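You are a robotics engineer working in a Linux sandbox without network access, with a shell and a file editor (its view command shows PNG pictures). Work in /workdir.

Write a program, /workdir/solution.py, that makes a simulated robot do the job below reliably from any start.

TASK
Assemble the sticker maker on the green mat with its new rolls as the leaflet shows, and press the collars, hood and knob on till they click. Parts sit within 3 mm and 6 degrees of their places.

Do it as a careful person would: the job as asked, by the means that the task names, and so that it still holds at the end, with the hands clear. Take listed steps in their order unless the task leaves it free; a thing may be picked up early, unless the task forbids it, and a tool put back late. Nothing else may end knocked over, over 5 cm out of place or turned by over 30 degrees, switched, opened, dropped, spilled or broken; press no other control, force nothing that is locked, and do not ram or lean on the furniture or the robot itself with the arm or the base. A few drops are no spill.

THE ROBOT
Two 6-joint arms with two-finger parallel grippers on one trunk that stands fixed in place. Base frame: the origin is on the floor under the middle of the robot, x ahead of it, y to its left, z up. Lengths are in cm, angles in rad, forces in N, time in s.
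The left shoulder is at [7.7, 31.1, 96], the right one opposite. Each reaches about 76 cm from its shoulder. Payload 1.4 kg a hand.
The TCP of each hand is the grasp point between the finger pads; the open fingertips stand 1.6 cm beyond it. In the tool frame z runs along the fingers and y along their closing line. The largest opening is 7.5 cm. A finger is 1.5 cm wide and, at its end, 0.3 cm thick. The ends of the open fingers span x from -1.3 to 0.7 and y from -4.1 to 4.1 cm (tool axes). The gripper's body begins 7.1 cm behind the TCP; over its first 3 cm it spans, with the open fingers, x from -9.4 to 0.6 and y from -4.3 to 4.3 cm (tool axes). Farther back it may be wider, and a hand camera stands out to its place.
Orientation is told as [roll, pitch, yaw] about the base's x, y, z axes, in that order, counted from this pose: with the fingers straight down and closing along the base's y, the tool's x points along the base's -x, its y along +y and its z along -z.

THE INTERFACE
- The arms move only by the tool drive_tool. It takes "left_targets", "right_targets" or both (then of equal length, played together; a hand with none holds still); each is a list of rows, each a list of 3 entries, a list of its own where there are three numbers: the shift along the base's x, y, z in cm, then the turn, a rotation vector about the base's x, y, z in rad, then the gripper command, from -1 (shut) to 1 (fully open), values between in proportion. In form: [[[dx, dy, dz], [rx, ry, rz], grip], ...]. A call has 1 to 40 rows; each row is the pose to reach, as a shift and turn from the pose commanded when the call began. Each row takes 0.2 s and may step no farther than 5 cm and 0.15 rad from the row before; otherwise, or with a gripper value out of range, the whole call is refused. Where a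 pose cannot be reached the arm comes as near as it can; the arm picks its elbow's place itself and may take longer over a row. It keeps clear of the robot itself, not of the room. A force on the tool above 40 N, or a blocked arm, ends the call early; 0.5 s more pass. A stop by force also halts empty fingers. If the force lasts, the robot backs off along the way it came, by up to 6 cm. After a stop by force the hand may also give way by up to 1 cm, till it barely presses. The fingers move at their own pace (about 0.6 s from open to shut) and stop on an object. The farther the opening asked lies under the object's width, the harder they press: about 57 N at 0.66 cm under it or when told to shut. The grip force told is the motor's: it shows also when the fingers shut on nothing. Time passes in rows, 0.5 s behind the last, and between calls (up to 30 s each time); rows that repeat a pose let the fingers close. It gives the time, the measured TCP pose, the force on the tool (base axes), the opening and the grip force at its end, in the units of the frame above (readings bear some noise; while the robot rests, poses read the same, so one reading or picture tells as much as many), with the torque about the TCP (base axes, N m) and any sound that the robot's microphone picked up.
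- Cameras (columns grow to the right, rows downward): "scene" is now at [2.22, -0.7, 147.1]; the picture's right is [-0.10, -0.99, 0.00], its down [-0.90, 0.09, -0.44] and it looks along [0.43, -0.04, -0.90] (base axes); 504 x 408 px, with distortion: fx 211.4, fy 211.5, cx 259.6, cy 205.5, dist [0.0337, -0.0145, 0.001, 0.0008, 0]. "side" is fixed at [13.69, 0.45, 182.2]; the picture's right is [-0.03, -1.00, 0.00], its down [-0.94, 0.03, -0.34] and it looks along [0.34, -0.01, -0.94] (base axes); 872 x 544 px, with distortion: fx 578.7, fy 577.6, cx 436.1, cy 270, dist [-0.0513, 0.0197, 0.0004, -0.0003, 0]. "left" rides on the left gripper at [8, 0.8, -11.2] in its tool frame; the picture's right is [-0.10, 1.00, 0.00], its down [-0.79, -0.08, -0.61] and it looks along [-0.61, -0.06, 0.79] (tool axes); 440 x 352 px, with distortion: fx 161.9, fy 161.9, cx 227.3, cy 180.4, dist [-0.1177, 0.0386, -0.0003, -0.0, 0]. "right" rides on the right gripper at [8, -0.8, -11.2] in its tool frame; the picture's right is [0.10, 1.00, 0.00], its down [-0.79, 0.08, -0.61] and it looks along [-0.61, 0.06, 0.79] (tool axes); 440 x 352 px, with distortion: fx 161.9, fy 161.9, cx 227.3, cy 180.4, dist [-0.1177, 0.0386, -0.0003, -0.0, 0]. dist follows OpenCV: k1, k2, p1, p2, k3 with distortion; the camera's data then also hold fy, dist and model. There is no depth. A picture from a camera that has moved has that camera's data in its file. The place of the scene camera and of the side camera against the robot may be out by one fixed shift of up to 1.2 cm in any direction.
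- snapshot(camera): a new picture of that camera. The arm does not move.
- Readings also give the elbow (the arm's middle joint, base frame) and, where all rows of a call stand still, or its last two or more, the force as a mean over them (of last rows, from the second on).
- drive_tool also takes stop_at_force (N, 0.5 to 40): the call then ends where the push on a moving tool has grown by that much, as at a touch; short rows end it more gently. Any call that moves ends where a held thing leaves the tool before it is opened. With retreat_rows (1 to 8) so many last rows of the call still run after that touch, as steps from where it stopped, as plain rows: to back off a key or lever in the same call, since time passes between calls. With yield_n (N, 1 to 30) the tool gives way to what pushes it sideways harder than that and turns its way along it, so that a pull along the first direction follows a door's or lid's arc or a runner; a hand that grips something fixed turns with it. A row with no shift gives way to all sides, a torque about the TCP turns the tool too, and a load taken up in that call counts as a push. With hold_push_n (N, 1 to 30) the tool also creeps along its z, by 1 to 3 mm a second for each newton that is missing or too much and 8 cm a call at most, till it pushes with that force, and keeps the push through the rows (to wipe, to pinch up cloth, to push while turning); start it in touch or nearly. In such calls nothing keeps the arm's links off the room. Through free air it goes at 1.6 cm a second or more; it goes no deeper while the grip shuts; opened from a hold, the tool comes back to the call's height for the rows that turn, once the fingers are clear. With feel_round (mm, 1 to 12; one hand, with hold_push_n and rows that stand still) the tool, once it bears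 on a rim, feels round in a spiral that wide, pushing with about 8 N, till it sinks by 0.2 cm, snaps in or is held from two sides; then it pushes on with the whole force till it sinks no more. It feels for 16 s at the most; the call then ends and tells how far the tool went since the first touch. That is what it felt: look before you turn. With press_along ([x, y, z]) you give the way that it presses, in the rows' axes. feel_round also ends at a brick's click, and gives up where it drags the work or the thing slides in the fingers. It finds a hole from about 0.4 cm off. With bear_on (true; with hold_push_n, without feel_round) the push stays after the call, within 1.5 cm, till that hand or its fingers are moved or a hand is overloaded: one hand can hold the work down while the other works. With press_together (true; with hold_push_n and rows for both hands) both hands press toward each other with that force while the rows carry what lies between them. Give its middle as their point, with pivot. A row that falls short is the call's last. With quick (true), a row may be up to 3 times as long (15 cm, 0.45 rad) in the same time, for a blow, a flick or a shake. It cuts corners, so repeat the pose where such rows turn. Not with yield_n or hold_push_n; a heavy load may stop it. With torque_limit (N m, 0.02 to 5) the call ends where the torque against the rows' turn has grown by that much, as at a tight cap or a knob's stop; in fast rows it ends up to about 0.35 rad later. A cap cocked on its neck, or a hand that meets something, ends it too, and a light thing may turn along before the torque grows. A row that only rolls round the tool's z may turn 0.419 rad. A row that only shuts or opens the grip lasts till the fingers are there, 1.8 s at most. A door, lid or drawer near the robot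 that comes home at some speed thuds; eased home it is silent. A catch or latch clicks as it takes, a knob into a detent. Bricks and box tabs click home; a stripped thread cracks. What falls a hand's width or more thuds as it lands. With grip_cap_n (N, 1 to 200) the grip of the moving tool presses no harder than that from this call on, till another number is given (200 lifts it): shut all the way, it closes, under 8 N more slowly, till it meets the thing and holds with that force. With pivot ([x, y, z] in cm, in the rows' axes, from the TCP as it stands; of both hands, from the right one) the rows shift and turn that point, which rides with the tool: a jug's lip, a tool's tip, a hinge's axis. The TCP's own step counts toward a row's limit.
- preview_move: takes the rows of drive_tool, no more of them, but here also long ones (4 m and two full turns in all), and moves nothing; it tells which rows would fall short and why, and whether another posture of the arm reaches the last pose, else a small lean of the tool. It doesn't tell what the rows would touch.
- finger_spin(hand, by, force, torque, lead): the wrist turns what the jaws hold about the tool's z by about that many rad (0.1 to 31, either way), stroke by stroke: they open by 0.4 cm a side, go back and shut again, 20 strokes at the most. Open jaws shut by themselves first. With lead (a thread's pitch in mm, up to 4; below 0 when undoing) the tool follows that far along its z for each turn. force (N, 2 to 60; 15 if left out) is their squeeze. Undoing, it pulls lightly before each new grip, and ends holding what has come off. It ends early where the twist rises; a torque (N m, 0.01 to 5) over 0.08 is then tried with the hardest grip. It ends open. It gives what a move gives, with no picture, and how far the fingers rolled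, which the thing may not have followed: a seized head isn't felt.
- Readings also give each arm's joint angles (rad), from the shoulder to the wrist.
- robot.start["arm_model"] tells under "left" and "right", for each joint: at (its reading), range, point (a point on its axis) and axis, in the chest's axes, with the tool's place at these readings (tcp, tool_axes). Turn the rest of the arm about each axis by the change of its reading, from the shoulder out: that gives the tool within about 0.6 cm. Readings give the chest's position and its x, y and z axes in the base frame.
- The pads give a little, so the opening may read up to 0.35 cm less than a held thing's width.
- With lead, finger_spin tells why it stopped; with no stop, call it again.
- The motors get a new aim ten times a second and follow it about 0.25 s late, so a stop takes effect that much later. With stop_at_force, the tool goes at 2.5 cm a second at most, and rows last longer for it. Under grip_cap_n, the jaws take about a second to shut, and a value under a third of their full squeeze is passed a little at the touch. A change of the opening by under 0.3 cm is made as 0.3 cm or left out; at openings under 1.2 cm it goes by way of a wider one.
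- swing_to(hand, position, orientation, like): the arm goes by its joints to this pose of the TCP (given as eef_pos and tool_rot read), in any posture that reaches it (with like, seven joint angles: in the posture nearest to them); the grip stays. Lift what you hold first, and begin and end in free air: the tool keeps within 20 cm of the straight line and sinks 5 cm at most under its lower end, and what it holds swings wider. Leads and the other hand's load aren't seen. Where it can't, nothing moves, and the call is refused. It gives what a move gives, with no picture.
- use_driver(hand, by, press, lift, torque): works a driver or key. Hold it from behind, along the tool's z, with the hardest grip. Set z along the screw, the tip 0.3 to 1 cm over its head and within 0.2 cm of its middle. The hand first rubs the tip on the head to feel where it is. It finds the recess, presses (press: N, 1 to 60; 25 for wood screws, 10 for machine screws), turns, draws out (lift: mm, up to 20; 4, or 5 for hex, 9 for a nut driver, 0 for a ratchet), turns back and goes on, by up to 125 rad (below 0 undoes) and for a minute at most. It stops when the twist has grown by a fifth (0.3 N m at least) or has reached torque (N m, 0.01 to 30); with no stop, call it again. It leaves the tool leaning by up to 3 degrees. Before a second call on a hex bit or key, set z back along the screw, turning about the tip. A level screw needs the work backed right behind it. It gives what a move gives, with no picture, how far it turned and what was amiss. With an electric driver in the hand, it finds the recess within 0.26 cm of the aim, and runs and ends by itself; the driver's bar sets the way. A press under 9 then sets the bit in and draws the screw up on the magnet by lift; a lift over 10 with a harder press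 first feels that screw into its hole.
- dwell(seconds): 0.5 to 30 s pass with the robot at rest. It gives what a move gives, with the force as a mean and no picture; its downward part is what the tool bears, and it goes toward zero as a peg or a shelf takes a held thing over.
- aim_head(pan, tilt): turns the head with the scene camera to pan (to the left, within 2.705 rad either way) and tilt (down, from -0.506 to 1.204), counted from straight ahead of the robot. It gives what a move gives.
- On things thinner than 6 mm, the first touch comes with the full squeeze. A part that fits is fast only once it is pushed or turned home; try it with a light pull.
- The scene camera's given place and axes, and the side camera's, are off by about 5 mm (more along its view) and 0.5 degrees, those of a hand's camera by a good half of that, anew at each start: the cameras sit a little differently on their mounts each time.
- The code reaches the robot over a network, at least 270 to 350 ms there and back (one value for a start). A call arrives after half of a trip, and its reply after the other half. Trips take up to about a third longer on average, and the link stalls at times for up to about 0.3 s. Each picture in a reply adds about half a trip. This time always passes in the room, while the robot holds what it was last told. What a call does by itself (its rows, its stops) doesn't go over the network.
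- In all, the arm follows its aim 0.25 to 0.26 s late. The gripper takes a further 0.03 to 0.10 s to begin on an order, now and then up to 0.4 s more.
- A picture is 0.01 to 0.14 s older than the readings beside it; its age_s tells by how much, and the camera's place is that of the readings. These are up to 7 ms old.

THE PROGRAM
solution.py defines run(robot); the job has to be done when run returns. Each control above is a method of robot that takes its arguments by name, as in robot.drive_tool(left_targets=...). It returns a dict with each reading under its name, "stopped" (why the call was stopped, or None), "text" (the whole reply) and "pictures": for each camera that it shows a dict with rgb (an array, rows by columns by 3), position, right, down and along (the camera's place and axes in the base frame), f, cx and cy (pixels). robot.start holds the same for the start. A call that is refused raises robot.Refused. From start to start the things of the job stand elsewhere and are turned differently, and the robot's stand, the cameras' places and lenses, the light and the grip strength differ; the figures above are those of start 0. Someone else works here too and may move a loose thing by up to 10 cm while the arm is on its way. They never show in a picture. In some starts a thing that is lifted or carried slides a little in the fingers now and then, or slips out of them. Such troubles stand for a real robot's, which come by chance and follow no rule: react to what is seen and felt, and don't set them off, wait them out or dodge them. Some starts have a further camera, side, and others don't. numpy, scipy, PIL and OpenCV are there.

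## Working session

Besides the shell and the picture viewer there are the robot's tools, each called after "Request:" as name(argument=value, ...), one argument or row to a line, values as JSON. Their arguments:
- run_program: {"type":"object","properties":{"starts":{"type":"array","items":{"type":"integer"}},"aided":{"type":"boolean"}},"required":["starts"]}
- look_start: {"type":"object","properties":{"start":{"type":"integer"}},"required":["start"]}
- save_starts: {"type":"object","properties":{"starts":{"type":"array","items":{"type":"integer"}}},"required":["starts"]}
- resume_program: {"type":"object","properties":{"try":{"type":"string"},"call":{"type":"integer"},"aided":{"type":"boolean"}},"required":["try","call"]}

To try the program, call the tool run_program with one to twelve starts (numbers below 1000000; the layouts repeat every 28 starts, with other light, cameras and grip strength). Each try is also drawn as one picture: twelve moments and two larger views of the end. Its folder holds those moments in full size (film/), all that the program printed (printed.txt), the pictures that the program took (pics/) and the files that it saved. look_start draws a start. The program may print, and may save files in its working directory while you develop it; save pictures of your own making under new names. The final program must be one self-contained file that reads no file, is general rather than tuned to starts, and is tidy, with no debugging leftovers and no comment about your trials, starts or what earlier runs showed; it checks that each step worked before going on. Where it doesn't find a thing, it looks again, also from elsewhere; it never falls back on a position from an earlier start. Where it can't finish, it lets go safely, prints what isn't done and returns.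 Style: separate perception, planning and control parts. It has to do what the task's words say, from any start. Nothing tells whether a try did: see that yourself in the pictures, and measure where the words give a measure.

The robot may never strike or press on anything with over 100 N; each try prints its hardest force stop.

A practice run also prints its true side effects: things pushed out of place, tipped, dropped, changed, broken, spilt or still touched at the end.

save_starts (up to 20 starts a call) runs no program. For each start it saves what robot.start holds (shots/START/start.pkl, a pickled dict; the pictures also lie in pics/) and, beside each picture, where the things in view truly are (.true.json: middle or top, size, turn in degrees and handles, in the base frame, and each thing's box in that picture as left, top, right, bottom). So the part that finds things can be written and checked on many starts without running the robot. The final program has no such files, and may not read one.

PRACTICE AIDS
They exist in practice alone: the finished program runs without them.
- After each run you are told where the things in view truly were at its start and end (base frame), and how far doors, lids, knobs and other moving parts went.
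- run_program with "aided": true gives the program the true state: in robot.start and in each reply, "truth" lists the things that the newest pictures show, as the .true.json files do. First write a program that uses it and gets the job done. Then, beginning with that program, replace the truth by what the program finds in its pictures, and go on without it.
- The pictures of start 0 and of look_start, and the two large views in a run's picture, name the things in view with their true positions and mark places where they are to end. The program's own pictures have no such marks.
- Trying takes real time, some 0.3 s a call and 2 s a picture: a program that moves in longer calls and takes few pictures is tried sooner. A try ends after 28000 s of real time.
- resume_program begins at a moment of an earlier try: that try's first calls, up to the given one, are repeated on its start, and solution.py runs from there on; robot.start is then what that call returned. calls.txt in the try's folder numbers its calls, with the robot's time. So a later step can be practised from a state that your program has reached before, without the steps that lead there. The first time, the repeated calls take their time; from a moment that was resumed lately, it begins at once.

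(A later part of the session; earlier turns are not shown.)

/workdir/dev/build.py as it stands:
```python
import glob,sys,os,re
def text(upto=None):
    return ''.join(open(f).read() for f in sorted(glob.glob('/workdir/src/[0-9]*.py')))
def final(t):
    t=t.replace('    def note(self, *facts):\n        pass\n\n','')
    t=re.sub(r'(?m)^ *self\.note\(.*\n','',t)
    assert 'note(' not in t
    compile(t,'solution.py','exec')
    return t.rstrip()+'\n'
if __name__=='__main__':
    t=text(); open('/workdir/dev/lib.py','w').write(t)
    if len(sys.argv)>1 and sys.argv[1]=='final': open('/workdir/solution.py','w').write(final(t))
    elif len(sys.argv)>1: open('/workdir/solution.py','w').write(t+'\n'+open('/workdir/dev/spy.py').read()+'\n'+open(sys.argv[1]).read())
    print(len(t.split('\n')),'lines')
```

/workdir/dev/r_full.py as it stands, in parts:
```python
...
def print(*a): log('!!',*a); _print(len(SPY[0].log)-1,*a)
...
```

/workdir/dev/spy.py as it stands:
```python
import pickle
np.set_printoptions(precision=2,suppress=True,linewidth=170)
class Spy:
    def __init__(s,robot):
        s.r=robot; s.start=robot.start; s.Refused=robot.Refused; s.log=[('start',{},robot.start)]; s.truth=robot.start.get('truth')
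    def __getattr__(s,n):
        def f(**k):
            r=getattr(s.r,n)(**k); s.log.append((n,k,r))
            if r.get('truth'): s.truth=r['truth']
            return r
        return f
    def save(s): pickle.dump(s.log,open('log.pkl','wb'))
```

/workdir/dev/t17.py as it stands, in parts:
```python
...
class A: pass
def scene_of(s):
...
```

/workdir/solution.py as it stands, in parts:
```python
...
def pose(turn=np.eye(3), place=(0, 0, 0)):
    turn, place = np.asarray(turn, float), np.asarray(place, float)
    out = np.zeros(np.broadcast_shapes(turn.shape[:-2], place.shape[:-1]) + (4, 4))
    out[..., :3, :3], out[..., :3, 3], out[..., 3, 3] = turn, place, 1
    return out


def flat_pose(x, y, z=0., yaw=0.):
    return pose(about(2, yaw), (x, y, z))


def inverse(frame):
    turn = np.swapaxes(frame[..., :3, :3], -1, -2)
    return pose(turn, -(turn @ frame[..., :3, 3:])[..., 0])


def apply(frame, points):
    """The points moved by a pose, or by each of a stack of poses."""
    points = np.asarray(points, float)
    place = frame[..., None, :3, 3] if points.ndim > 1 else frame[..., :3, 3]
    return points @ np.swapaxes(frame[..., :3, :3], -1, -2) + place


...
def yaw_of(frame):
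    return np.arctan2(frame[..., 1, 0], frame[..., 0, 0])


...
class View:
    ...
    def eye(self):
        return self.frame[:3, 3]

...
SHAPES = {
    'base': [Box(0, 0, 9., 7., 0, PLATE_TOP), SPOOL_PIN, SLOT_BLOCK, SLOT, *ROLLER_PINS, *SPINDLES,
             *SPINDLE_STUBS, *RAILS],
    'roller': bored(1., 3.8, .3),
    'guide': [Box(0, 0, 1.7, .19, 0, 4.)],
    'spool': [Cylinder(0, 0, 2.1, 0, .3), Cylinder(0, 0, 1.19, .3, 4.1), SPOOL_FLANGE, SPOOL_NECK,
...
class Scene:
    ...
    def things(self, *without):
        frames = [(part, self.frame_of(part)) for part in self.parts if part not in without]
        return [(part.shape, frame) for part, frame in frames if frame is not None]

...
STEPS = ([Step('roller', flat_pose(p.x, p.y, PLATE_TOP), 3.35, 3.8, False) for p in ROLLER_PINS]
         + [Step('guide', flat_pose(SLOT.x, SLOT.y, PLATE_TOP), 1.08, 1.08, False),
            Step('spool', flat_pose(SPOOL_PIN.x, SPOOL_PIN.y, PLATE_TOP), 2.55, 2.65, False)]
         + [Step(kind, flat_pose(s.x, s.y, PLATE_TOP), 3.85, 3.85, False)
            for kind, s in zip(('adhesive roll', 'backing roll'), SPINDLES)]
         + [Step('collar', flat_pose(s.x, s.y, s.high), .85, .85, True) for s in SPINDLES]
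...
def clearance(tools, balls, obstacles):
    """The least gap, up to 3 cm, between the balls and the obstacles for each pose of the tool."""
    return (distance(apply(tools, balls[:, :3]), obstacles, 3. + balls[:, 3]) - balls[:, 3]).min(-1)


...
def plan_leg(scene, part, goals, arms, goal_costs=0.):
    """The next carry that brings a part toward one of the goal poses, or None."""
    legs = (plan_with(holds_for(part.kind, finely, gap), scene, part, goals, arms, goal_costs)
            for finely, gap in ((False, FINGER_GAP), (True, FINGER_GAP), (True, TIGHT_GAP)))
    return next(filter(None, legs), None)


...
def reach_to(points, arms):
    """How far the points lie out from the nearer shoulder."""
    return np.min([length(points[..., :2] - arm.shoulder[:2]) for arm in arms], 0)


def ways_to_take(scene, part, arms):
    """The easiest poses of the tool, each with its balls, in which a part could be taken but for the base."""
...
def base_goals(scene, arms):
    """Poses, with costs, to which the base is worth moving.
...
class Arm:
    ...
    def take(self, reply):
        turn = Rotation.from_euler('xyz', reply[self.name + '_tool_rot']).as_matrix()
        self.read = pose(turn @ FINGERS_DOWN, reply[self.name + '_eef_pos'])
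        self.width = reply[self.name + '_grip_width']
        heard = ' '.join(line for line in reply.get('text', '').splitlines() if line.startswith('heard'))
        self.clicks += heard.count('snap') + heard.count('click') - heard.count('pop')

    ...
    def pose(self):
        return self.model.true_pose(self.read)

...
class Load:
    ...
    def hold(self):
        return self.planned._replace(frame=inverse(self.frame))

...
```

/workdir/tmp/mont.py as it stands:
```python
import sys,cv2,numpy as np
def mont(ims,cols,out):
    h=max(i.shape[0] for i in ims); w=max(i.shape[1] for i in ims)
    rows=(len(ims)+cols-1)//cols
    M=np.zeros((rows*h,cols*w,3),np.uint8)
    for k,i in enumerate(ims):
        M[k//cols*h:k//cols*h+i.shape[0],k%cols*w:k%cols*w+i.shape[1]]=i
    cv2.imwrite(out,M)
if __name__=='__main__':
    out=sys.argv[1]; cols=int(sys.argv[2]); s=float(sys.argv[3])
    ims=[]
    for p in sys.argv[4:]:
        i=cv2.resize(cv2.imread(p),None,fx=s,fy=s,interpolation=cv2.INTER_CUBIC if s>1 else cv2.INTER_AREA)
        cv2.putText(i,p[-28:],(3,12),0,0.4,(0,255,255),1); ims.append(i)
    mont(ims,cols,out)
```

```bash
cd /workdir; sed -n 1942,2112p solution.py; sed -n 2295,2392p solution.py; cat dev/t46.py | head -50
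```

```text
    # ---- Looking ----

    def picture(self):
        held = [(self.load.part.shape, self.arm.pose @ self.load.frame)] if self.load else []
        return self.arm.look(self.scene.things() + held)

    def look(self):
        """Takes a picture, and checks the held part and the loose ones against it."""
        view = self.picture()
        if self.load:
            self.check_load(view)
            view.blocked |= silhouette(view, [(opaque(self.load.part.shape), self.tool_in(view) @ self.load.frame)])
        if view.on_grid:
            self.scene.add(view)
        return view

    def tool_in(self, view):
        return view.frame @ inverse(self.arm.mount)

    def check_grip(self):
        if self.load and self.arm.width < self.load.width - min(.4, .6 * self.load.width):
            part, self.arm.load = self.load.part, None
            self.scene.lose(part, self.arm.pose[:3, 3])
            raise Mishap('the %s slipped out of the fingers' % part.kind)

    def check_load(self, view):
        """Follows the held part if it has slid in the fingers."""
        self.check_grip()
        slide = slide_in_hand(self.load.part.kind, self.load.frame, view, self.arm.mount, self.scene.things())
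        if slide.any():
            print('The %s has slid in the fingers.' % self.load.part.kind)
            self.load.frame = shifted(self.load.frame, slide)
        self.load.slid |= slide.any() or self.arm.width < self.load.width - .06

    def look_at(self, target, yaw, far):
        tool = viewpoint(self.arm, np.asarray(target, float), yaw, far, self.balls(), self.scene.hazards())
        return self.look() if tool is not None and self.travel(tool) else None

    def survey(self, arm, targets):
        self.use(arm)
        arm.aim_opening(FULL_OPENING)
        views = [self.look_at([x, y * arm.side, 0], yaw * arm.side, 26) for x, y, yaw in targets]
        return [view for view in views if view]

    def look_around(self, arm, point, far):
        """Pictures of a place from three directions."""
        self.use(arm)
        if not self.load:
            arm.aim_opening(FULL_OPENING)
        bearing = np.arctan2(*(point - arm.shoulder)[1::-1])
        for turn in (-.7, 0, .7):
            self.look_at(np.r_[point[:2], 1.], bearing + turn, far)

    def nearest_first(self, point):
        """The arms in the order in which they are handy for a look at a point."""
        return sorted(self.arms, key=lambda arm: reach_to(point, [arm]) - (arm is self.arm) * (40 if self.load else 4))

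    def find(self, part):
        """Looks for a lost part where it last was, and then all over the table with the free hands."""
        part.searches += 1
        looks = [partial(self.survey, arm, targets) for targets in SURVEYS[::-1] for arm in self.arms if not arm.load]
        spot = part.last_seen
        if spot is not None:
            looks[:0] = [partial(self.look_around, arm, spot, 26) for arm in self.nearest_first(spot)]
        for look in looks:
            look()
            if self.scene.find(part):
                part.searches = 0
                return True
        return False

    def inspect(self, part):
        """A closer look at a part that leans or lies, if it has not had one there; tells whether it took it."""
        if is_upright(part.frame) or part.inspected == part.valid_from:
            return False
        part.inspected = part.valid_from
        middle = apply(part.frame, middle_of(part.kind))
        self.look_around(self.nearest_first(middle)[0], middle, 17)
        if not self.scene.find(part) and part.frame is not None:
            self.scene.lose(part)
        return True

    def refit(self, part, view):
        """Brings a resting part's pose up to date from a close picture; tells how far that moved it."""
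        if part.lost:
            raise Mishap('the %s has been moved' % part.kind)
        views, before, is_base = self.scene.views_of(part, view), part.frame, part is self.scene.base
        shape, others, faint = self.scene.outline(part), self.scene.beside(part), self.scene.faint(part)
        least = (.27 if faint else .38 * contrast(part.kind, before)) * (1 if view.on_grid else .7)
        fit = followed(shape, before, views, others, least + .07)
        if fit.count < (100 if is_base else 6):
            raise Mishap('the %s is not to be seen from here' % part.kind)
        if fit.support < least and not (is_base and faint and stands_out(shape, fit, views, others)):
            self.scene.lose(part)
            raise Mishap('the %s is not where it was' % part.kind)
        if not is_base or fit.count > 200:
            part.frame = fit.frame
        return length(part.frame[:3, 3] - before[:3, 3])

    # ---- Handling ----

    def approach(self, part, grip, height, within, tries):
        """Settles by a height over a grip, which is given in the part's frame; tells what is left."""
        tool = part.frame @ grip
        if clearance(tool, self.balls(), self.scene.obstacles(part)) < -.15:
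            raise Mishap('there is no room to take the %s as it lies' % part.kind)
        off = self.arm.settle(shifted(tool, height * UP), within, tries)
        if tries and off > .6:
            raise Mishap('the hand does not get to the %s' % part.kind)
        return off

    def pick(self, part, leg):
        arm, hold = leg.arm, leg.hold
        self.use(arm)
        spin = inverse(part.frame) @ leg.take
        grip = spin @ hold.frame
        arm.aim_opening(hold.opening)
        self.go_above(leg.take @ hold.frame, 3.5)
        if self.refit(part, self.look()) > 1:
            raise Mishap('the %s has shifted' % part.kind)
        arm.move(shifted(part.frame @ grip, 2.5 * UP), 2.)
        self.refit(part, self.look())
        self.approach(part, grip, 1.2, .15, 2)
        self.approach(part, grip, 0, .12, 3)
        for _ in range(3):
            self.refit(part, self.look())
            seen, left = (self.approach(part, grip, 0, .15, tries) for tries in (0, 2))
            if max(seen, left) < .25:
                break
        if left > .3:
            raise Mishap('the hand does not get to the %s' % part.kind)
        if part.kind == 'guide' and not is_upright(part.frame):
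            arm.steer(part.frame @ grip, .3)
        arm.set_opening(0)
        if not max(hold.width - .55, .03) < arm.width < hold.width + .3:
            self.scene.lose(part)
            raise Mishap('the fingers did not shut on the %s' % part.kind)
        view = self.picture()
        views = self.scene.views_of(part, view)
        rest = refined(self.scene.outline(part), part.frame, views, self.scene.beside(part)).frame
        held = between_pads(part.kind, inverse(self.tool_in(view)) @ rest @ spin, hold)
        arm.load = Load(part, held, hold, arm.width)
        part.frame, part.held = None, True
        self.rise(2.5)
        self.look()

    def tool_for(self, frame, height=0.):
        """The tool's pose that has the held part by this height above a pose."""
        return shifted(frame, height * UP) @ inverse(self.load.frame)

    def let_go(self, load):
        self.arm.load = None
        self.arm.set_opening(load.hold.opening)
        self.rise(5.)

    def put_down(self, frame):
        part, arm = self.load.part, self.arm
        self.go_above(self.tool_for(frame), 1.5)
        self.look()
        arm.settle(self.tool_for(frame, .7), .15, 3)
        self.look()
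        arm.settle(self.tool_for(frame, .35), .15, 2)
        arm.move(self.tool_for(frame, -.15), .2)
        rest = arm.pose @ self.load.frame
        axis = UP if tilt_of(frame) < 1 else unit(rest[:3, 2] * [1, 1, 0])
        turn = turn_onto(rest[:3, 2], axis) @ rest[:3, :3] if part.kind in ROUND else frame[:3, :3]
        spot = apply(rest, middle_of(part.kind) * (tilt_of(frame) > 1))[:2]
        self.scene.set_down(part, rested(part.kind, turn[None], spot[None], [])[0])
        self.let_go(self.load)
        self.refit(part, self.look())

class Assembler(Worker):

    def find_table(self):
        """Parks the hands, finds the mat and surveys what lies on and around it."""
        for arm in self.arms:
            arm.swing([pose(tool_turn(0), PARKED * [1, arm.side, 1])])
        for aim in (None, (0, 1.1), (.3, 1.), (-.3, 1.)):
            if aim:
                self.robot.aim_head(pan=aim[0], tilt=aim[1])
            mat, greenness = find_mat(View(self.robot.snapshot(camera='scene')['pictures']['scene']))
            if greenness > .3:
                break
        else:
            raise Impasse('the green mat is not to be seen')
        self.scene = Scene()
        self.scene.furniture.append(([TRUNK], inverse(mat)))
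        for arm in self.arms:
            arm.model = ArmModel(arm.side, mat)
        for arm in self.arms:
            views = self.survey(arm, SURVEYS[0])
            arm.mount = fit_mount(arm.told_mount, views, arm.width)[0]
        leaflet = find_leaflet(self.scene.views)
        self.scene.furniture += [leaflet] if leaflet else []
        for part in self.scene.parts:
            self.scene.find(part)
        return True

    def find_lost(self, needed):
        """Looks for the lost parts. The job can go on without those that it does not need yet."""
        for part in self.scene.parts:
            if part.lost and not part.searches and not self.use_loaded():
                self.find(part)
        for kind in ('base', needed):
            parts = [part for part in self.scene.parts if part.kind == kind and part.seat is None]
            while all(part.lost for part in parts) and not self.find(parts[0]):
                if self.use_loaded():
                    self.set_aside()
                elif parts[0].searches > 2:
                    raise Impasse('the %s is not to be found' % kind)

    def seat_base(self):
        """Moves the bare base if it is badly placed."""
        self.find_lost('base')
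        if self.use_loaded():
            self.set_aside()
            return False
        goals, costs = base_goals(self.scene, self.arms)
        leg = plan_leg(self.scene, self.scene.base, goals, self.arms, costs) if len(goals) else None
        if leg:
            self.pick(self.scene.base, leg)
            self.put_down(leg.put)
        return True

    def stand_up(self, step):
        """Brings a round part that leans or lies one carry nearer to standing; tells whether none is left.

        The way to a far part is open only while the base is bare.
        """
        self.find_lost('base')
        if self.use_loaded():
            self.set_aside()
            return False
        for part in self.scene.loose(step.kind):
            if part.kind in ROUND and not is_upright(part.frame):
                if self.inspect(part):
                    return False
                leg = plan_leg(self.scene, part, self.scene.goals(step), self.arms)
                if leg:
                    self.pick(part, leg)
                    self.put_down(leg.put)
                    return False
        return True

    def make_room(self, part):
        """Carries off a neighbour of a part that cannot be taken as things lie."""
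        for neighbour in neighbours(self.scene, part):
            leg = plan_away(self.scene, neighbour, part, self.arms)
            if leg:
                self.pick(neighbour, leg)
                return self.put_down(leg.put)
        raise Impasse('there is no way to take the %s to its place' % part.kind)

    def advance(self, step):
        """One carry toward a step; tells whether that has done it."""
        scene = self.scene
        if scene.fitted(step):
            return True
        self.find_lost(step.kind)
        if self.use_loaded():
            put = plan_held(scene, self.load.part, scene.goals(step), self.arm, self.load.hold)
            if put is None or self.load.tries >= self.load.patience:
                self.set_aside()
                return False
        else:
            if any(self.inspect(part) for part in scene.loose(step.kind)):
                return False
            legs = [(plan_leg(scene, part, scene.goals(step), self.arms), part) for part in scene.loose(step.kind)]
            if not any(leg for leg, _ in legs):
from t17 import *
A.mount=pose(np.eye(3),[8,0,-11.2])
def st(leg,T):
    q=leg.arm.model.joints(T@leg.hold.frame); return 'p%.0f e%.2f'%(np.degrees(np.arccos(-(T@leg.hold.frame)[2,2])),q[2]),q[2],wrist_lever(q,leg.arm.side)
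def one(s):
    sc,arms,mat=scene_of(s); t0=time.time(); out='%d: base %s'%(s,apply(mat,sc.base.frame[:3,3])[:2].round())
    goals,costs=base_goals(sc,arms); leg=plan_leg(sc,sc.base,goals,arms,costs) if len(goals) else None
    if leg: out+=' ->%s (%s c%.0f)'%(apply(mat,leg.put[:3,3])[:2].round(),st(leg,leg.take)[0],leg.cost); sc.base.frame=leg.put
    elif len(goals): out+=' NOLEG'
    n=0
    for step in STEPS:
        for it in range(6):
            c=[(plan_leg(sc,p,sc.goals(step),arms),p) for p in sc.loose(step.kind) if p.kind in ROUND and not is_upright(p.frame)]
            c=[x for x in c if x[0]]
            if not c: break
            leg,p=c[0]; n+=1; a,b=st(leg,leg.take),st(leg,leg.put); out+=' <%s %s %s t%.0f>'%(step.kind[:3],a[0],b[0],np.degrees(tilt_of(leg.put)))
            p.frame=leg.put if tilt_of(leg.put)>1 else flat_pose(*leg.put[:2,3],0,yaw_of(leg.put))
    for step in STEPS:
        for it in range(4):
            goals=lookalikes(step.kind,sc.base.frame@step.seat)
            c=[(plan_leg(sc,p,goals,arms),p) for p in sc.parts if p.kind==step.kind and p.seat is None]
            c=[x for x in c if x[0]]
            if not c: out+=' [%s FAIL]'%step.kind; p=[p for p in sc.parts if p.kind==step.kind and p.seat is None][0]; p.seat=step.seat; p.frame=None; break
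            leg,p=min(c,key=lambda x:x[0].cost); n+=1
            a,b=st(leg,leg.take),st(leg,leg.put)
            if a[1]<.68: out+=' |%s take %s'%(step.kind[:3],a[0])
            if b[1]<.68 or leg.last and step.clicks and b[2]>7.5: out+=' |%s put %s L%.0f'%(step.kind[:3],b[0],b[2])
            if leg.last: p.seat=step.seat; p.frame=None; break
            p.frame=leg.put if tilt_of(leg.put)>1 else flat_pose(*leg.put[:2,3],0,yaw_of(leg.put))
    return out+'  legs %d %.0fs'%(n,time.time()-t0)
if __name__=='__main__':
    from multiprocessing import Pool
    for o in Pool(2).imap(one,[int(a) for a in sys.argv[1:]] or range(28)): print(o,flush=True)
```

```bash
cd /workdir/dev; python build.py r_full.py >/dev/null; python build.py final >/dev/null; cmp ../solution.py ../runs/057_start93/solution.py && cp ../solution.py /workdir/dev/solution_057.py; grep -n "def scene_of" -A28 t17.py; cat > t81.py <<'EOF'
from t17 import *
A.mount=pose(np.eye(3),[8,0,-11.2])
sc,arms,mat=scene_of(93%28)
knob=[p for p in sc.parts if p.kind=='knob'][0]
print('knob',knob.frame[:3,3].round(1),'reach',reach_to(knob.frame[:3,3],arms), 'furn',[(s,f[:3,3].round(1)) for s,f in sc.furniture])
goals,costs=base_goals(sc,arms); print([(apply(mat,g[:3,3])[:2].round(1),round(np.degrees(yaw_of(mat@g))),c.round(1)) for g,c in zip(goals,costs)][:6])
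for xy,yaw in (((60.8,18.8),-98),((63.6,19.8),-91)):
    sc,arms,mat=scene_of(93%28); knob=[p for p in sc.parts if p.kind=='knob'][0]
    f=inverse(mat)@flat_pose(*xy,0,np.radians(yaw)); f[2,3]=0; sc.base.frame=flat_pose(*f[:2,3],0,yaw_of(f))
    t=time.time(); leg=plan_leg(sc,knob,sc.goals(STEPS[-1]),arms); print(xy,'bare',leg and (leg.arm.side,leg.cost,leg.last,np.degrees(np.arccos(-(leg.take@leg.hold.frame)[2,2]))),time.time()-t)
    ways=ways_to_take(sc,knob,arms); print(len(ways),np.round([clearance(t,b,[(SHAPES['base'],sc.base.frame)]) for t,b in ways],1))
    for step in STEPS[:-1]:
        p=[p for p in sc.parts if p.kind==step.kind and p.seat is None][0]; p.seat=step.seat; p.frame=None
    print(np.round([clearance(t,b,sc.things(knob)) for t,b in ways],1))
    t=time.time(); leg=plan_leg(sc,knob,sc.goals(STEPS[-1]),arms); print(xy,'built',leg and (leg.arm.side,leg.cost,leg.last,np.degrees(np.arccos(-(leg.take@leg.hold.frame)[2,2]))),time.time()-t)
EOF
python t81.py
```

```text
4:def scene_of(s):
5-    T=truth(s); g=[t for t in T if t['k']=='guide'][0]; m=[t for t in T if t['k']=='mat']
6-    mat=flat_pose(*m[0]['centre'],np.radians(m[0]['yaw']+90)) if m else flat_pose(g['centre'][0]+10.5,g['centre'][1]+6,74.9)
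7-    sc=Scene(); used=[]
8-    for p in sc.parts:
9-        t=[t for t in T if KIND.get(t['name'])==p.kind and id(t) not in used][0]; used.append(id(t)); c=apply(inverse(mat),t['centre'])
10-        R=about(2,np.radians(t['yaw'])-yaw_of(mat))
11-        if t['tilt']>3:
12-            k=np.argmax(abs(c[:2])-MAT_HALF); R=rotation(np.radians(t['tilt'])*np.cross(UP,np.eye(3)[k]*np.sign(c[k])))
13-            p.frame=pose(R,c-R@middle_of(p.kind))
14-        else: p.frame=pose(R,[c[0],c[1],0])
15-    sc.furniture.append(([Box(1.,0,1.,21,-1,30)],pose(about(1,.38),(24.5 if s in(4,9) else 22,-8,-.9))))
16-    sc.furniture+=[([TRUNK],inverse(mat)),([HOLDER],flat_pose(-10.5,-6,0,np.pi/2))]
17-    arms=[]
18-    for n,sd in SIDES.items():
19-        a=A(); a.name=n; a.side=sd; a.shunned=[]; a.model=ArmModel(sd,mat); a.shoulder=apply(inverse(mat),shoulder(sd)); arms.append(a)
20-    return sc,arms,mat
21-def desc(T): 
22-    z=T[:3,2]; return 'y%4.0f p%3.0f'%(np.degrees(np.arctan2(-T[0,1],T[1,1])),np.degrees(np.arcsin(-T[2,0])))
23-def one(s):
24-    sc,arms,mat=scene_of(s); out='%d:'%s; t0=time.time()
25-    for st in STEPS:
26-        for it in range(4):
27-            goals=lookalikes(st.kind,sc.base.frame@st.seat)
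28-            c=[(plan_leg(sc,p,goals,arms),p) for p in sc.parts if p.kind==st.kind and p.seat is None]
29-            c=[x for x in c if x[0]]
30-            if not c: out+=' [%s FAIL]'%st.kind; p=[p for p in sc.parts if p.kind==st.kind and p.seat is None][0]; p.seat=st.seat; p.frame=None; break
31-            leg,p=min(c,key=lambda x:x[0].cost)
32-            if V: out+='\n  %-14s %5s c%.1f w%.1f take %s %s put %s %s %s'%(st.kind,leg.arm.name,leg.cost,leg.hold.width,desc(leg.take@leg.hold.frame),leg.take[:2,3],desc(leg.put@leg.hold.frame),leg.put[:2,3],'' if leg.last else 'relay t%.0f'%np.degrees(tilt_of(leg.put)))
knob [16.6 -2.1 -0.2] reach 70.39606388226144 furn [([Box(x=1.0, y=0, half_x=1.0, half_y=21, low=-1, high=30)], array([24.5, -8. , -0.9])), ([Box(x=0, y=0, half_x=15.9, half_y=40.0, low=60.0, high=85.5)], array([-54.4,  -8.2, -74.9])), ([Box(x=0, y=0, half_x=2.3, half_y=0.8, low=0, high=0.97)], array([-10.5,  -6. ,   0. ]))]
[(array([63.2, 20. ]), -92, np.float64(3.6)), (array([54.6,  2.3]), -92, np.float64(9.3)), (array([54.8,  8.3]), -92, np.float64(9.3)), (array([54.8, 10.3]), -92, np.float64(9.5)), (array([54.6,  4.3]), -92, np.float64(9.5)), (array([54.7,  6.3]), -92, np.float64(9.7))]
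(60.8, 18.8) bare (1, np.float64(24.821590233576366), False, np.float64(53.393365855224225)) 4.099236726760864
3 [-0.9  1.  -0.6]
[-1.9 -0.9 -2. ]
(60.8, 18.8) built None 19.07687759399414
(63.6, 19.8) bare (1, np.float64(27.944130673975707), False, np.float64(53.393365855224225)) 3.975346088409424
3 [-0.7  1.7 -0.2]
[-0.7  0.8 -0.8]
(63.6, 19.8) built (1, np.float64(28.122556668851082), False, np.float64(53.393365855224225)) 4.530573844909668
```

```bash
cd /workdir; python -c "
from PIL import Image
import glob
fs=sorted(glob.glob('runs/057_start93/film/*.png')); print(fs)
ims=[Image.open(fs[i]).crop((150,0,500,260)).resize((630,468),Image.LANCZOS) for i in (3,4,10,11)]
o=Image.new('RGB',(1260,936))
for k,i in enumerate(ims): o.paste(i,(630*(k%2),468*(k//2)))
o.save('/tmp/f93.png')"; tail -8 runs/057_start93/calls.txt
```

```text
['runs/057_start93/film/00_0s.png', 'runs/057_start93/film/01_18s.png', 'runs/057_start93/film/02_52s.png', 'runs/057_start93/film/03_77s.png', 'runs/057_start93/film/04_123s.png', 'runs/057_start93/film/05_165s.png', 'runs/057_start93/film/06_224s.png', 'runs/057_start93/film/07_284s.png', 'runs/057_start93/film/08_357s.png', 'runs/057_start93/film/09_446s.png', 'runs/057_start93/film/10_584s.png', 'runs/057_start93/film/11_698s.png']
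379 670.7 s drive_tool
380 672.3 s drive_tool
381 673.9 s drive_tool
382 676.1 s drive_tool
383 677.7 s drive_tool
384 678.9 s drive_tool
385 680.7 s drive_tool
386 698.0 s drive_tool
```

View /tmp/f93.png

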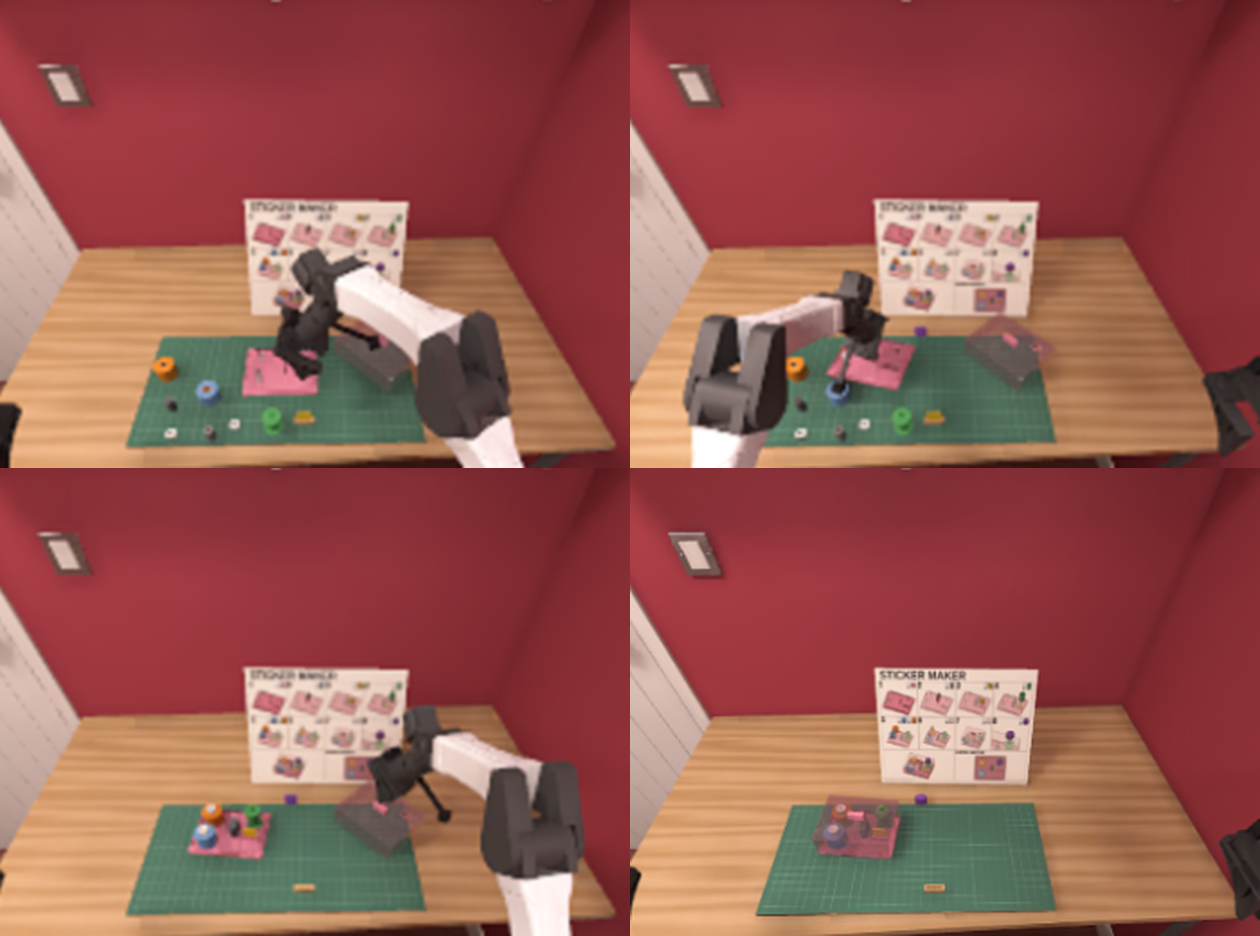

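```bash
cd /workdir; sed -n 207,346p solution.py; grep -n "    def look(self" -A34 solution.py | sed -n 1,40p; cat runs/057_start96/pics/076_left.json 2>/dev/null || ls runs/057_start96/pics | grep "^0*76"; cat dev/tools.py | head -60; grep -n "def tilt_of" -A4 solution.py; grep -n "def between_pads" -A16 solution.py
```

```text
def sample(image, uv):
    """Bilinear samples of a float image."""
    x = np.clip(uv[..., 0], 0, image.shape[1] - 1.001)
    y = np.clip(uv[..., 1], 0, image.shape[0] - 1.001)
    i, j = y.astype(int), x.astype(int)
    a, b = y - i, x - j
    if image.ndim == 3:
        a, b = a[..., None], b[..., None]
    return ((image[i, j] * (1 - b) + image[i, j + 1] * b) * (1 - a)
            + (image[i + 1, j] * (1 - b) + image[i + 1, j + 1] * b) * a)


def profiles(image, uv, normals, reach):
    """The image's change along each normal, at half-pixel offsets up to the reach."""
    offsets = np.arange(-reach - 1, reach + 1.01, .5)
    line = uv[:, None] + normals[:, None] * offsets[:, None]
    along = .6 * (normals[:, ::-1] * [1, -1])[:, None]
    values = (sample(image, line - along) + sample(image, line) + sample(image, line + along)) / 3
    return offsets[1:-1], values[:, 2:] - values[:, :-2]


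def best_peaks(offsets, strength, preference=1.):
    """Sub-pixel place and height of the best local maximum in each row."""
    middle = strength[:, 1:-1]
    is_peak = (middle >= strength[:, :-2]) & (middle > strength[:, 2:]) & (middle > 0)
    k = np.argmax(middle * is_peak * preference, 1) + 1
    rows = np.arange(len(k))
    a, b, c = strength[rows, k - 1], strength[rows, k], strength[rows, k + 1]
    fine = np.clip(.25 * (a - c) / np.minimum(a - 2 * b + c, -1e-6), -.5, .5)
    return offsets[k] + fine, b * is_peak.any(1)


class View:
    """A picture, its lens and the pose of its camera."""

    def __init__(self, picture):
        self.rgb = np.ascontiguousarray(picture['rgb'], np.uint8)
        self.height, self.width = self.rgb.shape[:2]
        self.focal = np.array([picture['f'], picture.get('fy', picture['f'])], float)
        self.centre = np.array([picture['cx'], picture['cy']], float)
        self.dist = np.array(picture.get('dist', np.zeros(5)), float)
        u, _, v = np.linalg.svd(np.array([picture[k] for k in ('right', 'down', 'along')]).T)
        self.told = pose(u @ v, picture['position'])
        self.frame = self.told
        self.blocked = np.zeros((self.height, self.width), bool)
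        self.taken = self.tinted = self.blocked.copy()  # where parts are; where the clear hood alone is
        self.on_grid = False

    @property
    def eye(self):
        return self.frame[:3, 3]

    def project(self, points, frame=None):
        frame = self.frame if frame is None else frame
        local = (points - frame[:3, 3]) @ frame[:3, :3]
        depth = np.maximum(local[..., 2], 1e-2)
        x, y = local[..., 0] / depth, local[..., 1] / depth
        r2 = np.minimum(x * x + y * y, 6.)
        k1, k2, p1, p2, k3 = self.dist
        gain = 1 + r2 * (k1 + r2 * (k2 + r2 * k3))
        bent = np.stack([x * gain + 2 * p1 * x * y + p2 * (r2 + 2 * x * x),
                         y * gain + p1 * (r2 + 2 * y * y) + 2 * p2 * x * y], -1)
        return bent * self.focal + self.centre

    def rays(self, uv):
        """Directions of pixels in the camera's own frame."""
        lens = np.array([[self.focal[0], 0, self.centre[0]], [0, self.focal[1], self.centre[1]],
                         [0, 0, 1]])
        flat = cv2.undistortPointsIter(np.asarray(uv, float).reshape(-1, 1, 2), lens, self.dist,
                                       None, None, (3, 30, 1e-7))[:, 0]
        return np.c_[flat, np.ones(len(flat))]

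    def shows(self, uv, border=4):
        """Which pixels lie in the picture and are not covered by the hand."""
        inside = (uv >= border).all(-1) & (uv < [self.width - border, self.height - border]).all(-1)
        spots = np.where(inside[..., None], uv + .5, 0).astype(int)
        return inside & ~self.blocked[spots[..., 1], spots[..., 0]]

    def balance(self, tints):
        """Takes out the camera's colour cast, given the tints in which it has shown the mat."""
        gains = np.clip(MAT_TINT / np.median(tints or [MAT_TINT], 0), .6, 1.6)
        self.rgb = np.clip(self.rgb * gains + .5, 0, 255).astype(np.uint8)

    def block_hand(self, mount, opening):
        """Marks the pixels that the camera's own gripper covers."""
        mask = np.zeros(self.blocked.shape, np.uint8)
        solids = [[(x, y, z) for x in (-9., .9) for y in (-4.3, 0, 4.3) for z in (-6.5, -8.5)]]
        for sign in (-1, 1):
            for pair in zip(FINGER_SECTIONS[:-1], FINGER_SECTIONS[1:]):
                solids.append([(x, sign * (opening / 2 + y), z) for z, low, high, thick in pair
                               for x in (low, high) for y in (0, thick)])
        for solid in solids:
            uv = np.clip(self.project(np.array(solid), mount), -2000, 2000)
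            cv2.fillConvexPoly(mask, cv2.convexHull(np.round(uv).astype(np.int32)), 1)
        mask[int(self.project(np.array([1., 0, -7.5]), mount)[1]):, 80:-80] = 1
        self.blocked = cv2.dilate(mask, np.ones((3, 3), np.uint8)) > 0

    def block_trunk(self):
        """Marks the pixels that the robot's trunk covers."""
        rows, columns = np.mgrid[0:self.height:4, 0:self.width:4]
        rays = self.rays(np.c_[columns.ravel(), rows.ravel()]) @ self.told[:3, :3].T
        x, _, z = self.told[:3, 3]
        crossing = x + rays[:, 0] * min(TRUNK_TOP - z, 0) / np.minimum(rays[:, 2], -1e-3)
        hidden = (crossing < TRUNK_FRONT + .8).reshape(rows.shape)
        self.blocked |= hidden.repeat(4, 0).repeat(4, 1)[:self.height, :self.width]


def finger_outline(opening):
    """Points on both fingers' outlines, with the outline's direction and its outward side."""
    rows = [np.r_[FINGER_TIP, 0, 1, 0, 0, 0, 1]] * 3
    for line, outward in ((FINGER_BACK, 1), (FINGER_SLANT, -1)):
        for a, b in zip(line[:-1], line[1:]):
            rows += [np.r_[a + (b - a) * t, b - a, 0, outward, 0] for t in (.17, .5, .83)]
    rows = np.array(rows).reshape(-1, 3, 3)
    rows[:, 0, 1] += opening / 2
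    return np.swapaxes(np.r_[rows, rows * [1, -1, 1]], 0, 1)


def fit_mount(told, views, opening):
    """The camera's true pose on its gripper, from the dark outline of the open fingers."""
    points, tangents, outward = finger_outline(opening)
    images = [np.log(view.rgb.astype(np.float32).mean(2) + 40) for view in views]
    lens, prior, twist = views[0], np.diag([10.] * 3 + [4e4] * 3), np.zeros(6)
    for reach in (12, 9, 6, 4, 3, 2, 2, 2):
        mount = twisted(told, twist)
        uv = lens.project(points, mount)
        normals = unit(lens.project(points + .01 * tangents, mount) - uv)[:, ::-1] * [1, -1]
        normals *= np.sign(((lens.project(points + .01 * outward, mount) - uv) * normals).sum(1))[:, None]
        slopes = [profiles(image, uv, normals, reach) for image in images]
        miss, height = best_peaks(slopes[0][0], np.mean([slope for _, slope in slopes], 0))
        jac = np.array([((lens.project(points, twisted(told, twist + 1e-5 * e)) - uv) * normals).sum(1)
                        for e in np.eye(6)]).T / 1e-5
        weight = 10 * np.clip(height / .15, 0, 1) / (1 + (miss / (.3 * reach)) ** 2)
        twist += np.linalg.solve(jac.T @ (jac * weight[:, None]) + prior,
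                                 jac.T @ (weight * miss) - prior @ twist)
    return twisted(told, twist), np.median(abs(miss))


1813:    def look(self, things):
1814-        """A picture, placed by the grid if it can be. One that surprises is taken again after a rest."""
1815-        def surprises(fit):
1816-            return length((fit.frame @ inverse(self.mount) - self.pose)[:3, 3]) > 2.2 * doubt
1817-
1818-        doubt = self.model.doubt(self.read)
1819-        view, fit = self.snapshot(doubt, things)
1820-        if not fit or surprises(fit):
1821-            self.take(self.robot.dwell(seconds=1.))
1822-            view, fit = self.snapshot(max(doubt, .4), things)
1823-        if fit and (fit.share > .8 or not surprises(fit)):
1824-            spread = np.repeat([.02 + length(fit.spread[:3]), .001 + length(fit.spread[3:])], 3)
1825-            self.model.learn(self.read, fit.frame @ inverse(self.mount), spread)
1826-            view.frame, view.on_grid = fit.frame, True
1827-        green = mat_and_wood(cv2.medianBlur(view.rgb, 3))[0] & ~view.blocked
1828-        if green.sum() > 1500 or self.mat_colour is None:
1829-            self.mat_colour = np.median(view.rgb[green], 0) if green.any() else np.array([90., 125, 100])
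1830-        view.labels = colour_labels(view, self.mat_colour)
1831-        return view
1832-
1833-
1834-# =============================================================================================
1835-# Control: looking, picking, setting down and fitting
1836-# =============================================================================================
1837-
1838-# Viewpoints of the left hand as target x, y and yaw; the right hand's are mirrored.
1839-SURVEYS = ([(-7, 27, 0), (9, 27, 0), (0, 32, 1.2), (0, 14, -1.2), (10, 6, -.4), (-8, 4, -.4), (-2, -2, -1.5)],
1840-           [(-15, 36, .8), (2, 40, .3), (17, 34, .2), (18, 16, -.2), (17, 0, -.5), (2, 12, 0), (-15, 14, -1.2),
1841-            (-15, -2, -1.2)])
1842-PARKED = np.array([24., 47., 98.])
1843-PRESS_FORCES = (7, 13, 19, 25, 31)
1844-# Where a part is aimed in turn until it goes on: off along the pads, off across them, and turned.
1845-AIMS = [(0, 0, 0)] + [way * np.array(aim) for aim in ((.13, 0, 0), (0, .13, 0), (.26, 0, 0), (0, 0, .1), (.12, .16, 0),
1846-                                                      (.12, -.16, 0), (.36, 0, 0)) for way in (1, -1)]
1847-
--
1948:    def look(self):
1949-        """Takes a picture, and checks the held part and the loose ones against it."""
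1950-        view = self.picture()
1951-        if self.load:
{"position": [21.71, 15.64, 100.65], "right": [0.6812, 0.7321, -0.0055], "down": [0.5779, -0.5331, 0.6179], "along": [0.4495, -0.4241, -0.7862], "f": 161.9, "cx": 227.3, "cy": 180.4, "fy": 161.9, "dist": [-0.1177, 0.0386, -0.0003, -0.0, 0], "model": "radial", "age_s": 0.025}import pickle,glob,sys,os,time
sys.path.insert(0,'/workdir/tmp'); sys.path.insert(0,'/workdir/dev')
from lib import *
from mont import mont
np.set_printoptions(precision=2,suppress=True,linewidth=170)
KIND={'sticker maker base':'base','adhesive roll':'adhesive roll','pinch roller':'roller','backing paper roll':'backing roll','take-up spool':'spool','exit guide':'guide','retaining collar':'collar','clear hood':'hood','winding knob':'knob'}
def mkview(d):
    v=View.__new__(View); v.__dict__.update(d); return v
def load(run):
    mat,V=pickle.load(open(f'/workdir/runs/{run}/views.pkl','rb')); log=pickle.load(open(f'/workdir/runs/{run}/log.pkl','rb'))
    return mat,[mkview(d) for d in V],log
def alltruth(log):
    out=[]
    for n,k,r in log[::-1]:
        for t in r.get('truth') or []:
            if not any(o['name']==t['name'] and (length(np.array(o['centre'])-t['centre'])<1 or KIND.get(t['name']) not in('roller','collar')) for o in out): out.append(t)
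    return out
def draw(v,things,ctr,s=5,half=45,step=.12,col=(255,255,0)):
    c=np.round(v.project(np.array(ctr,float))).astype(int)-half
    im=cv2.warpAffine(np.ascontiguousarray(v.rgb[...,::-1]),np.array([[s,0,-c[0]*s],[0,s,-c[1]*s]],float),(2*half*s,2*half*s),flags=cv2.INTER_CUBIC)
    for shape,M in things:
        eye=apply(inverse(M),v.eye); P,_=edge_points(shape,eye,step); P=P[~hides(shape,P,eye)]
        for p in (v.project(apply(M,P))-c)*s:
            if abs(p).max()<5000: cv2.circle(im,tuple(np.round(p).astype(int)),0,col,1)
    return im
RUNS=['010_start1','010_start9']+['011_start%d'%s for s in (0,4,5,12,13,14,15,17,18,20,25,27)]
def truth_mat(log,mat):
    m=[t for t in alltruth(log) if 'board' in t['name']]
    return flat_pose(*m[0]['centre'],np.radians(m[0]['yaw']+90)) if m else flat_pose(55,-2,74.9)
def truth_things(log,mat):
    Mt=truth_mat(log,mat); out=[]
    for t in alltruth(log):
        if t['name'] in KIND: out.append((KIND[t['name']],apply(inverse(Mt),t['centre']),np.radians(t['yaw'])-yaw_of(Mt),t['tilt']))
    return out
def load2(run):
    mat,V=pickle.load(open(f'/workdir/runs/{run}/views.pkl','rb')); log=pickle.load(open(f'/workdir/runs/{run}/log.pkl','rb')); out={}
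    for d in V:
        v=mkview(d); v.rgb=np.ascontiguousarray(log[v.call][2]['pictures'][v.arm]['rgb'],np.uint8); v.blocked=np.unpackbits(v.blocked)[:v.height*v.width].reshape(v.height,v.width)>0; out[v.call]=v; 'tints' in d and v.balance(d['tints'])
    return mat,out,log
def tr(log,call,name,mat):
    return [(apply(inverse(mat),t['centre']),t['tilt'],t['yaw']) for t in log[call][2].get('truth') or [] if name in t['name']]
def shot(v,ctr,s=5,half=45,kinds=None):
    th=[(SHAPES[k],f) for k,f in v.things if f is not None and (kinds is None or k in kinds)]
    if v.load: th.append((SHAPES[v.load[0]],v.frame@inverse(v.mount)@v.load[1]))
    if ctr is None: ctr=(v.frame@inverse(v.mount))[:3,3]
    im=draw(v,th,ctr,s,half,.25); cv2.putText(im,str(v.call),(4,16),0,.6,(0,255,255),2); return im
95:def tilt_of(frame):
96-    return np.arccos(np.clip(frame[..., 2, 2], -1, 1))
97-
98-
99-def yaw_of(frame):
1882:def between_pads(kind, held, hold):
1883-    """The held pose with a small part's axis squared to the pads and centred between them."""
1884-    if kind in LARGE:
1885-        return held
1886-    gripped = UP * apply(hold.frame, .8 * UP)[2]
1887-    square = [0, 1, 0] if abs(hold.frame[2, 1]) > .5 else [1, 0, 1]
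1888-    turn = turn_onto(held[:3, 2], unit(held[:3, 2] * square)) @ held[:3, :3]
1889-    return pose(turn, apply(held, gripped) * [1, 0, 1] - turn @ gripped)
1890-
1891-
1892-class Worker:
1893-    """Works with one hand at a time, while the other waits at its side of the table."""
1894-
1895-    def __init__(self, robot):
1896-        self.robot, self.scene = robot, Scene()
1897-        self.arms = [Arm(robot, name) for name in SIDES]
1898-        self.arm = None
```

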